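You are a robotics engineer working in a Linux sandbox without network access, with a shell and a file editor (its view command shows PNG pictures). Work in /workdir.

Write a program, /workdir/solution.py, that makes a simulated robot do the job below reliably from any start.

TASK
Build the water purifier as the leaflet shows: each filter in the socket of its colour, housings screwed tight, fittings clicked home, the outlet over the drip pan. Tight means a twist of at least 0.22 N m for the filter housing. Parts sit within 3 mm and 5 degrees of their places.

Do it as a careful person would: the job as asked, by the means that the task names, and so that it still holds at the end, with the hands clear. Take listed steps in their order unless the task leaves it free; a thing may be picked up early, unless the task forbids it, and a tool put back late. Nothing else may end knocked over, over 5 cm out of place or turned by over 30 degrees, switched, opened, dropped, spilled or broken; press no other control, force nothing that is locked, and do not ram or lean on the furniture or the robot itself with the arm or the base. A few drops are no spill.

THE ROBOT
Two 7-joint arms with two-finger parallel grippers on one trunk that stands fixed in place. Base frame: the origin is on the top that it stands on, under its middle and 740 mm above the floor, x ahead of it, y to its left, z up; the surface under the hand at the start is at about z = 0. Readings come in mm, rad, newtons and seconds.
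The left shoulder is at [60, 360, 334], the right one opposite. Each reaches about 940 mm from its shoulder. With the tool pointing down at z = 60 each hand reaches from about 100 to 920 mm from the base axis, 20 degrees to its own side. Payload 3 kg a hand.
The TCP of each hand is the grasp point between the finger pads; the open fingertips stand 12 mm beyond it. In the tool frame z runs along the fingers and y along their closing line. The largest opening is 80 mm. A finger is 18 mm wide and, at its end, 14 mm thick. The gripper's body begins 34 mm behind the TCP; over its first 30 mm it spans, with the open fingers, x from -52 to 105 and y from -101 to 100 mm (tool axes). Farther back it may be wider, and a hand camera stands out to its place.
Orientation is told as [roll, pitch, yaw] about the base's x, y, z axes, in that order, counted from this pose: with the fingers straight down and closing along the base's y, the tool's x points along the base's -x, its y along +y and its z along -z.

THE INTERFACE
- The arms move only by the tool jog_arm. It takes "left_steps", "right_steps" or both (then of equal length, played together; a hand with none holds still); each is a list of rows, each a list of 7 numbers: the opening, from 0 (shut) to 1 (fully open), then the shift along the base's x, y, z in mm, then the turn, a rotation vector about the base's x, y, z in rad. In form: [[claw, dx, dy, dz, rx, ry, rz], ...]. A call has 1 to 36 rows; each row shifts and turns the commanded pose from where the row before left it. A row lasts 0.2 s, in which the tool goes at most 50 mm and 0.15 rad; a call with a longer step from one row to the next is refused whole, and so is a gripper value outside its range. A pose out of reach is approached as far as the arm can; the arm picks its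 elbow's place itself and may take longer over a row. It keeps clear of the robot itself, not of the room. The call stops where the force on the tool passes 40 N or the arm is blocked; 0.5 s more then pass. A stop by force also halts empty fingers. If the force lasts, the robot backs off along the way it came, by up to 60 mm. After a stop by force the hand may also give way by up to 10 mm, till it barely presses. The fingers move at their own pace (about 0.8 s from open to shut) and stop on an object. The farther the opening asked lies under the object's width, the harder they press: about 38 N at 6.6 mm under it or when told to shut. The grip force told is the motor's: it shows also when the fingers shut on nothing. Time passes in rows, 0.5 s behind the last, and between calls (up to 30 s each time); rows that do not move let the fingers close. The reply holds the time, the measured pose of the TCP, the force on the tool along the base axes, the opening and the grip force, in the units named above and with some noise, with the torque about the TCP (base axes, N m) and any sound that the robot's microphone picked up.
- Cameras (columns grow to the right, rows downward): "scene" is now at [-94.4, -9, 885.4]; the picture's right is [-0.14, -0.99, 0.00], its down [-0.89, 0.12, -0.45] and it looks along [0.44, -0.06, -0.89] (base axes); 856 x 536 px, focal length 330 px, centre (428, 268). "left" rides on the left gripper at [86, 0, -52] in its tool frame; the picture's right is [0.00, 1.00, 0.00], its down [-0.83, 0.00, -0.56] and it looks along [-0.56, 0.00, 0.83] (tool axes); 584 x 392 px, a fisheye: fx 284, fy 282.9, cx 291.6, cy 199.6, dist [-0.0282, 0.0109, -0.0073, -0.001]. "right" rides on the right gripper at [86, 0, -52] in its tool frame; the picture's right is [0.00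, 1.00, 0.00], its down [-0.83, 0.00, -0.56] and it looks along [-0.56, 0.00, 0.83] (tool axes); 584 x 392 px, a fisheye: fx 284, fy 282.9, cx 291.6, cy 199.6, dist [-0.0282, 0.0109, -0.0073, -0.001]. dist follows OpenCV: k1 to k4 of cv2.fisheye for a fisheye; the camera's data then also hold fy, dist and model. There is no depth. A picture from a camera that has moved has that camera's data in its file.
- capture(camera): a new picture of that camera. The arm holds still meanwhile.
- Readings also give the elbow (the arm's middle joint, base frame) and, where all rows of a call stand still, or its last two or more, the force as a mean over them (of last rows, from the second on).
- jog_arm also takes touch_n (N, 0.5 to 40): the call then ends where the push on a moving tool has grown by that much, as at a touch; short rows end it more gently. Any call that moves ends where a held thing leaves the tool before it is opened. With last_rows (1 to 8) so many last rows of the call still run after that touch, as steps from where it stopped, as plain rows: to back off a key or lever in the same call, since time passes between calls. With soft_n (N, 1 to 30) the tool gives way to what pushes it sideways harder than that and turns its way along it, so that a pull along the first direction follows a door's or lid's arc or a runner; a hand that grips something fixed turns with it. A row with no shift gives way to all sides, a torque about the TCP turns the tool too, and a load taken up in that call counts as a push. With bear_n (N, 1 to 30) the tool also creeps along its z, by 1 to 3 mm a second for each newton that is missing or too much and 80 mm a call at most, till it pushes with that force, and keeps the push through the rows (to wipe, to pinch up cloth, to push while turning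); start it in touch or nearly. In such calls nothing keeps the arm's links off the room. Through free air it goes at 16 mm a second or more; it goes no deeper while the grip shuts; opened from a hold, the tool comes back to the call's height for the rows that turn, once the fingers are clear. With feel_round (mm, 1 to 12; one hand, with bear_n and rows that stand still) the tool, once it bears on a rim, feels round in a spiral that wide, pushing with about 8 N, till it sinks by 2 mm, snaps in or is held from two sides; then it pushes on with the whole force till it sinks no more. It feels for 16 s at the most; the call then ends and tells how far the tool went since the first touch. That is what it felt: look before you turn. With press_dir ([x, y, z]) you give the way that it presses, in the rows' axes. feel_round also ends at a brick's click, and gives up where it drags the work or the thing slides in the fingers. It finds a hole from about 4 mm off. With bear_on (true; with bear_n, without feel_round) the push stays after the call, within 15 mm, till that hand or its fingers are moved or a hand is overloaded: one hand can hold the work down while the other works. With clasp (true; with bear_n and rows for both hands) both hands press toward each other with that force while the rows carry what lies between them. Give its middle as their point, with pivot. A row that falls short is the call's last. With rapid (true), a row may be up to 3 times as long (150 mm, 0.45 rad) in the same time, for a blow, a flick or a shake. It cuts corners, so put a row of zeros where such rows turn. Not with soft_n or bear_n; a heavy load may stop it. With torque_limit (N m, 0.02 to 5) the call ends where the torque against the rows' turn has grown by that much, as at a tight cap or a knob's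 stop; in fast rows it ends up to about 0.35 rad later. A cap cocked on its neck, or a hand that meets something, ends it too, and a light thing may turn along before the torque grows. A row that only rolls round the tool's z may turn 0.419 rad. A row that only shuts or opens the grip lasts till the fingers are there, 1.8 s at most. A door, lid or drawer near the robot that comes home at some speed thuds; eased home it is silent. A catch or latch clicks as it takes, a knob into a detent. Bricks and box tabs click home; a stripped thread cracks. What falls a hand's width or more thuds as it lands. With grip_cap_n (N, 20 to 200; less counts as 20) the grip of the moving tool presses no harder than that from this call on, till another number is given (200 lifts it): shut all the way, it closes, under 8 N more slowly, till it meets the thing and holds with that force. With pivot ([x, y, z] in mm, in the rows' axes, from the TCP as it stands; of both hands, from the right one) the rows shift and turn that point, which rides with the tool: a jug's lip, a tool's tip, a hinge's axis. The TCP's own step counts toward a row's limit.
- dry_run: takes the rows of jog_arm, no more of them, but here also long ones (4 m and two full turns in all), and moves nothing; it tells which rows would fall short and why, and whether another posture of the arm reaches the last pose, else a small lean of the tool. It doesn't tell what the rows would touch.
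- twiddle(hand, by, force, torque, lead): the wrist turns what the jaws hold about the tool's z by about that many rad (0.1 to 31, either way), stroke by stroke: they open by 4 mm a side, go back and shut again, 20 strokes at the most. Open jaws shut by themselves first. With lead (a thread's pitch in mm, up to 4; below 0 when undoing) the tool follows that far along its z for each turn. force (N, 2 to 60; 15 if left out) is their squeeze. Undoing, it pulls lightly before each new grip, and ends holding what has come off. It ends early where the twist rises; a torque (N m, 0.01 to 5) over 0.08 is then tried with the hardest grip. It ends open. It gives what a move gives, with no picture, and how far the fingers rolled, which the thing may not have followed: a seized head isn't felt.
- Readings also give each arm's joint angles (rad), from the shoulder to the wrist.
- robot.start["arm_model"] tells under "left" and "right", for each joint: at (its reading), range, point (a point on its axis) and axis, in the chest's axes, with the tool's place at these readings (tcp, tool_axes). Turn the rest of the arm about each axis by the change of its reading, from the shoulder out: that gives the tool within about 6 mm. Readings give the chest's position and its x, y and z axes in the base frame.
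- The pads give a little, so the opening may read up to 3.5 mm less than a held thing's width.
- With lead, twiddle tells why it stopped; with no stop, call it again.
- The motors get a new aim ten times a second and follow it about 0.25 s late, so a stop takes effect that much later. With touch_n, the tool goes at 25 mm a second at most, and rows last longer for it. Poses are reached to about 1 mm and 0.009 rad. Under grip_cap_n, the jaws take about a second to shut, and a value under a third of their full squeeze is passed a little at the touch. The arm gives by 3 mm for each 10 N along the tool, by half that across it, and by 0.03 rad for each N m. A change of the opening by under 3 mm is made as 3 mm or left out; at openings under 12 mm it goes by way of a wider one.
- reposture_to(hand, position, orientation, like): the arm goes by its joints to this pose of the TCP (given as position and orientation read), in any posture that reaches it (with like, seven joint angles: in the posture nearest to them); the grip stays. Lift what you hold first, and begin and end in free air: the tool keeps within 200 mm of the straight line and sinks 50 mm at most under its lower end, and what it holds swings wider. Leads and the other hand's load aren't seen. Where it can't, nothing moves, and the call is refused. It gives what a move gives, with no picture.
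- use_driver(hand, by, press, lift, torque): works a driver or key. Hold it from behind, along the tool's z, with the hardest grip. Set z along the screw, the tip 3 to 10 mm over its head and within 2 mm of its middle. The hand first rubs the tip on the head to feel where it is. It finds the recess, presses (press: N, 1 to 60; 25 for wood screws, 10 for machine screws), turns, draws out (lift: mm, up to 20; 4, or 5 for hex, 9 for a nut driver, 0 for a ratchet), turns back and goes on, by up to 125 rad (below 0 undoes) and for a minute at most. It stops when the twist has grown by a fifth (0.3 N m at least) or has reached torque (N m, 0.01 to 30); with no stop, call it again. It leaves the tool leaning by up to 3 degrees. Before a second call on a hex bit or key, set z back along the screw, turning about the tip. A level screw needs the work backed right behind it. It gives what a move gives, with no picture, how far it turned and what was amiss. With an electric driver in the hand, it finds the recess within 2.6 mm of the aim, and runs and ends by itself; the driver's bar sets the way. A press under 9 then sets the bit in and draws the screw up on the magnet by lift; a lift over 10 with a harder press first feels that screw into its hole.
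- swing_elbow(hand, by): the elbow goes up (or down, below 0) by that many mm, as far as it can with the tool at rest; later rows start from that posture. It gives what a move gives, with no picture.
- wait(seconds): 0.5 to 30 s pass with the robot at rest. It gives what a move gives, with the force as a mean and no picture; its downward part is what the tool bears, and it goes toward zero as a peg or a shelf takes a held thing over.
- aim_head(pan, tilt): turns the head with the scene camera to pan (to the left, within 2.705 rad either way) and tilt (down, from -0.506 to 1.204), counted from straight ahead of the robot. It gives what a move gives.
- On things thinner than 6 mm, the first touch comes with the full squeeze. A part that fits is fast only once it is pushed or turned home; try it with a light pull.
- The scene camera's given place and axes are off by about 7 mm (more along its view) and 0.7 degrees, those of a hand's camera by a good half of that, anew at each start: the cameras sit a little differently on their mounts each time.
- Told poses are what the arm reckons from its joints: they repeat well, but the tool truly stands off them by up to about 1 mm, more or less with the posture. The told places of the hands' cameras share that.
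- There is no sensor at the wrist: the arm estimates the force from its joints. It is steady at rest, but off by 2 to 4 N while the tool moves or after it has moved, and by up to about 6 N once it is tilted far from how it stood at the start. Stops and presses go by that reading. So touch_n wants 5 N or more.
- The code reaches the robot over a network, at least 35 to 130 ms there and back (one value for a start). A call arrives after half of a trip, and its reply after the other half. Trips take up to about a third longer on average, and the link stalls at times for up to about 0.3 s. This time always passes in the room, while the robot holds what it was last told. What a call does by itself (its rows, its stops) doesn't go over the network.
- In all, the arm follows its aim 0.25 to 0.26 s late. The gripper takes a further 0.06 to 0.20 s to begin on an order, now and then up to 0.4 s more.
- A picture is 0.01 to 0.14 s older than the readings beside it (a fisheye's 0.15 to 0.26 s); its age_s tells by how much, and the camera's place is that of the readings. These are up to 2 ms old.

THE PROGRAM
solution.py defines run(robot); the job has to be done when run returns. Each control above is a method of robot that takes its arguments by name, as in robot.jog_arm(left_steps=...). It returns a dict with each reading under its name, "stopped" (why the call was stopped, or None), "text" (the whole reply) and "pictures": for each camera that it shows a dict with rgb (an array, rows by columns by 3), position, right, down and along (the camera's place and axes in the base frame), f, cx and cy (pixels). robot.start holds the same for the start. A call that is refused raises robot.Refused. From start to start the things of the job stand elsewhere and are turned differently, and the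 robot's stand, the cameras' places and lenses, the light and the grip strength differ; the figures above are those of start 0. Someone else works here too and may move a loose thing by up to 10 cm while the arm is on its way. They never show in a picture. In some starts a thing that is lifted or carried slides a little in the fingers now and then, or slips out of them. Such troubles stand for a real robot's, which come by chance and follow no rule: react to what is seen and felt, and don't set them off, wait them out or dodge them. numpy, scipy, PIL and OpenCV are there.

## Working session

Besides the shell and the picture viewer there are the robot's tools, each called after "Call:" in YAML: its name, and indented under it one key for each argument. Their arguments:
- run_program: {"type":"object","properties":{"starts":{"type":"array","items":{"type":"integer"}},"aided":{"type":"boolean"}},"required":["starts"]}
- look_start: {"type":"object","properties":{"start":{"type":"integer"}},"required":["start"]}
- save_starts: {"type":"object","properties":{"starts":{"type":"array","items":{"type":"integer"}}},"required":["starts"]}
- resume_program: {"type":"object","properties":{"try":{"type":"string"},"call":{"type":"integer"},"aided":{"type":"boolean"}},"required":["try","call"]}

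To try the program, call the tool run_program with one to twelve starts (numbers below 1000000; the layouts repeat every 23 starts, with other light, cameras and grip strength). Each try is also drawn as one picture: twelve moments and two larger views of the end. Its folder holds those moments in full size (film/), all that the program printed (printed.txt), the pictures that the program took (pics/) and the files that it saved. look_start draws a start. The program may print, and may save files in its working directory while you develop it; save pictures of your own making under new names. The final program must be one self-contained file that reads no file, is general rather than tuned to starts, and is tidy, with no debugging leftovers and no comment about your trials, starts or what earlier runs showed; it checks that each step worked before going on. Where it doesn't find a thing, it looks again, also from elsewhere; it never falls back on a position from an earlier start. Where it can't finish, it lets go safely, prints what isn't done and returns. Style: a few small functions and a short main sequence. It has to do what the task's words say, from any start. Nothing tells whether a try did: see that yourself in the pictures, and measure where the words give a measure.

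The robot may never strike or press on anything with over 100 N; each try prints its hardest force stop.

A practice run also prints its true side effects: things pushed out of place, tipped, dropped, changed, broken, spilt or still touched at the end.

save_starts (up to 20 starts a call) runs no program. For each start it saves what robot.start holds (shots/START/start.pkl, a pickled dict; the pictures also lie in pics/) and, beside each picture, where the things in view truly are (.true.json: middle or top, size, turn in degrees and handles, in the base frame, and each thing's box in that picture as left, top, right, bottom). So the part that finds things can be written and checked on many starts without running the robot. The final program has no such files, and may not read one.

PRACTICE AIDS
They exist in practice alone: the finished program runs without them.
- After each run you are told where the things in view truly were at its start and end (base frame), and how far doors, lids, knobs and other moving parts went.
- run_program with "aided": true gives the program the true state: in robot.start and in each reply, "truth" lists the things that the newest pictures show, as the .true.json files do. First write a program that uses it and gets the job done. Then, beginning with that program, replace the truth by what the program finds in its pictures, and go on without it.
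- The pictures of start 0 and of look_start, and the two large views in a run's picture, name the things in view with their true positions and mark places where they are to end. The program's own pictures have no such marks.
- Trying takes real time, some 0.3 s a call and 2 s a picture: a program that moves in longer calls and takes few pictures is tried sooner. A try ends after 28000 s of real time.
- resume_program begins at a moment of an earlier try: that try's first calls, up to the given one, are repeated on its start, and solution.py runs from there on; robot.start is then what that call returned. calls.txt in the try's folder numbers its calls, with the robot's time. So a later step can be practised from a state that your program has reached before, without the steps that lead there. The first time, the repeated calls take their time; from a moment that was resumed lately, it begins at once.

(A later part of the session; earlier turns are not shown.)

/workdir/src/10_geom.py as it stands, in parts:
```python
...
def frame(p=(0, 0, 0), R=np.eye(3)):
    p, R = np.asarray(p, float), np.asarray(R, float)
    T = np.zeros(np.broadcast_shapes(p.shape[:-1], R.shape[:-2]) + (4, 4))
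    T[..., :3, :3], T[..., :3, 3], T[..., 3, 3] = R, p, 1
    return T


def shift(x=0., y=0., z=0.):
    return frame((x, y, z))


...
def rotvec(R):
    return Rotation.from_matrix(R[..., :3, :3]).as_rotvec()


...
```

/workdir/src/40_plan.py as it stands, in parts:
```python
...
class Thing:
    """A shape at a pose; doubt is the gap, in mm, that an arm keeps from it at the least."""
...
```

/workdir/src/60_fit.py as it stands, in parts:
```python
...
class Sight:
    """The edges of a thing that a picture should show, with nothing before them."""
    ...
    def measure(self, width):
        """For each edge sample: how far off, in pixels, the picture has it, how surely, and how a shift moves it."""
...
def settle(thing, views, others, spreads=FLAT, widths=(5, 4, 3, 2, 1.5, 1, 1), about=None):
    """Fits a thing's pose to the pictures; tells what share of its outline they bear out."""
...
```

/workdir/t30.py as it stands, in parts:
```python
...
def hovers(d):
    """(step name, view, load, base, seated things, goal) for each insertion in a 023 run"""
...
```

```bash
cd /workdir; cat > t35.py <<'E'
from t30 import *
import sys
for s in sys.argv[1:]:
    out=[]
    for step,v,load,base,done,tb in hovers('runs/023_start'+s):
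        if tb: base=frame([*tb['centre'][:2],0],rot(2,rotvec(base)[2]+np.radians((tb['yaw']-np.degrees(rotvec(base)[2])+90)%180-90)))
        r=[]
        for d in ((0,0),(25,20),(-40,30)):
            b=shift(*d)@base; P=[Thing(x.kind.shape,b@x.seat,2,x.kind) for x in done]+[load]
            g=Thing(BASE,b,0); S=Sight(v,g,P)
            if len(S.edges)>8: S.measure(1)
            r.append('%.2f/%d'%(settle(g,[v],P,(3,3,.15,.001,.001,.01),WIDE,frame((b@step.seat)[:3,3])),S.seen))
        out.append(step.name[:4]+' '+' '.join(r))
    print(s,' | '.join(out))
E
python t35.py 5 0 2
```

```text
5 gask 0.76/23 0.12/42 0.12/44 | gask 0.82/40 0.15/51 0.13/39 | gask 0.79/35 0.06/87 0.03/29 | gask 0.87/45 0.15/27 0.18/48 | sedi 0.84/34 0.09/37 0.10/37 | carb 0.84/52 0.13/54 0.16/47 | memb 0.63/44 0.08/40 0.08/58 | mine 0.75/24 0.14/22 0.25/35 | hous 0.76/23 0.15/16 0.11/32 | hous 0.00/0 0.00/0 0.00/0 | hous 0.00/0 0.00/0 0.00/0 | hous 0.76/19 0.07/15 0.15/29 | hous 0.85/34 0.05/36 0.08/34 | hous 0.86/35 0.06/36 0.07/34 | hous 0.85/34 0.05/37 0.07/36 | jump 0.43/5 0.06/4 0.04/32 | jump 0.58/21 0.11/35 0.09/5 | jump 0.34/5 0.01/4 0.11/28 | jump 0.49/6 0.02/3 0.10/29 | jump 0.46/6 0.03/4 0.08/28 | jump 0.40/6 0.01/3 0.15/30 | jump 0.13/14 0.29/24 0.21/37 | jump 0.47/11 0.03/7 0.10/27 | jump 0.18/15 0.23/24 0.21/38 | gaug 0.81/47 0.09/54 0.05/54 | knob 0.86/56 0.14/55 0.03/45 | drip 0.72/26 0.09/50 0.04/22 | drip 0.75/28 0.12/29 0.08/25 | outl 0.81/30 0.07/27 0.07/30
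0 gask 0.84/54 0.05/57 0.04/53 | gask 0.84/35 0.10/43 0.09/38 | gask 0.86/63 0.09/40 0.14/37 | gask 0.87/46 0.10/27 0.07/46 | sedi 0.80/50 0.11/43 0.19/51 | carb 0.80/32 0.04/35 0.05/26 | memb 0.86/47 0.07/48 0.10/44 | mine 0.85/36 0.04/31 0.11/26 | hous 0.81/32 0.08/34 0.08/36 | hous 0.82/31 0.13/35 0.10/31 | hous 0.76/26 0.02/20 0.05/28 | hous 0.00/0 0.00/0 0.00/0 | hous 0.00/0 0.01/2 0.00/0 | hous 0.86/40 0.05/35 0.05/42 | jump 0.59/9 0.07/15 0.00/5 | jump 0.43/3 0.03/2 0.15/27 | jump 0.51/7 0.06/7 0.11/24 | gaug 0.70/39 0.18/37 0.08/32 | knob 0.89/72 0.18/77 0.09/34 | drip 0.73/27 0.11/47 0.04/23 | drip 0.78/29 0.11/29 0.11/27 | outl 0.79/24 0.16/23 0.11/26
2 gask 0.77/25 0.08/29 0.08/23 | gask 0.84/40 0.05/37 0.07/38 | gask 0.80/25 0.09/42 0.10/23 | gask 0.85/39 0.11/35 0.18/22 | sedi 0.85/33 0.06/34 0.09/37 | carb 0.57/46 0.10/45 0.08/68 | memb 0.86/48 0.09/48 0.10/39 | mine 0.83/50 0.14/47 0.18/49 | hous 0.54/10 0.13/18 0.06/15 | hous 0.56/9 0.04/22 0.08/15 | hous 0.65/15 0.12/10 0.07/13 | hous 0.31/11 0.00/12 0.07/13 | jump 0.59/10 0.04/15 0.03/11 | jump 0.67/11 0.12/17 0.11/5 | jump 0.20/14 0.16/21 0.19/35 | gaug 0.83/56 0.17/62 0.09/61 | knob 0.87/54 0.20/56 0.07/45 | drip 0.74/26 0.10/51 0.06/21 | drip 0.76/24 0.20/45 0.09/26 | outl 0.75/25 0.11/24 0.08/25
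```

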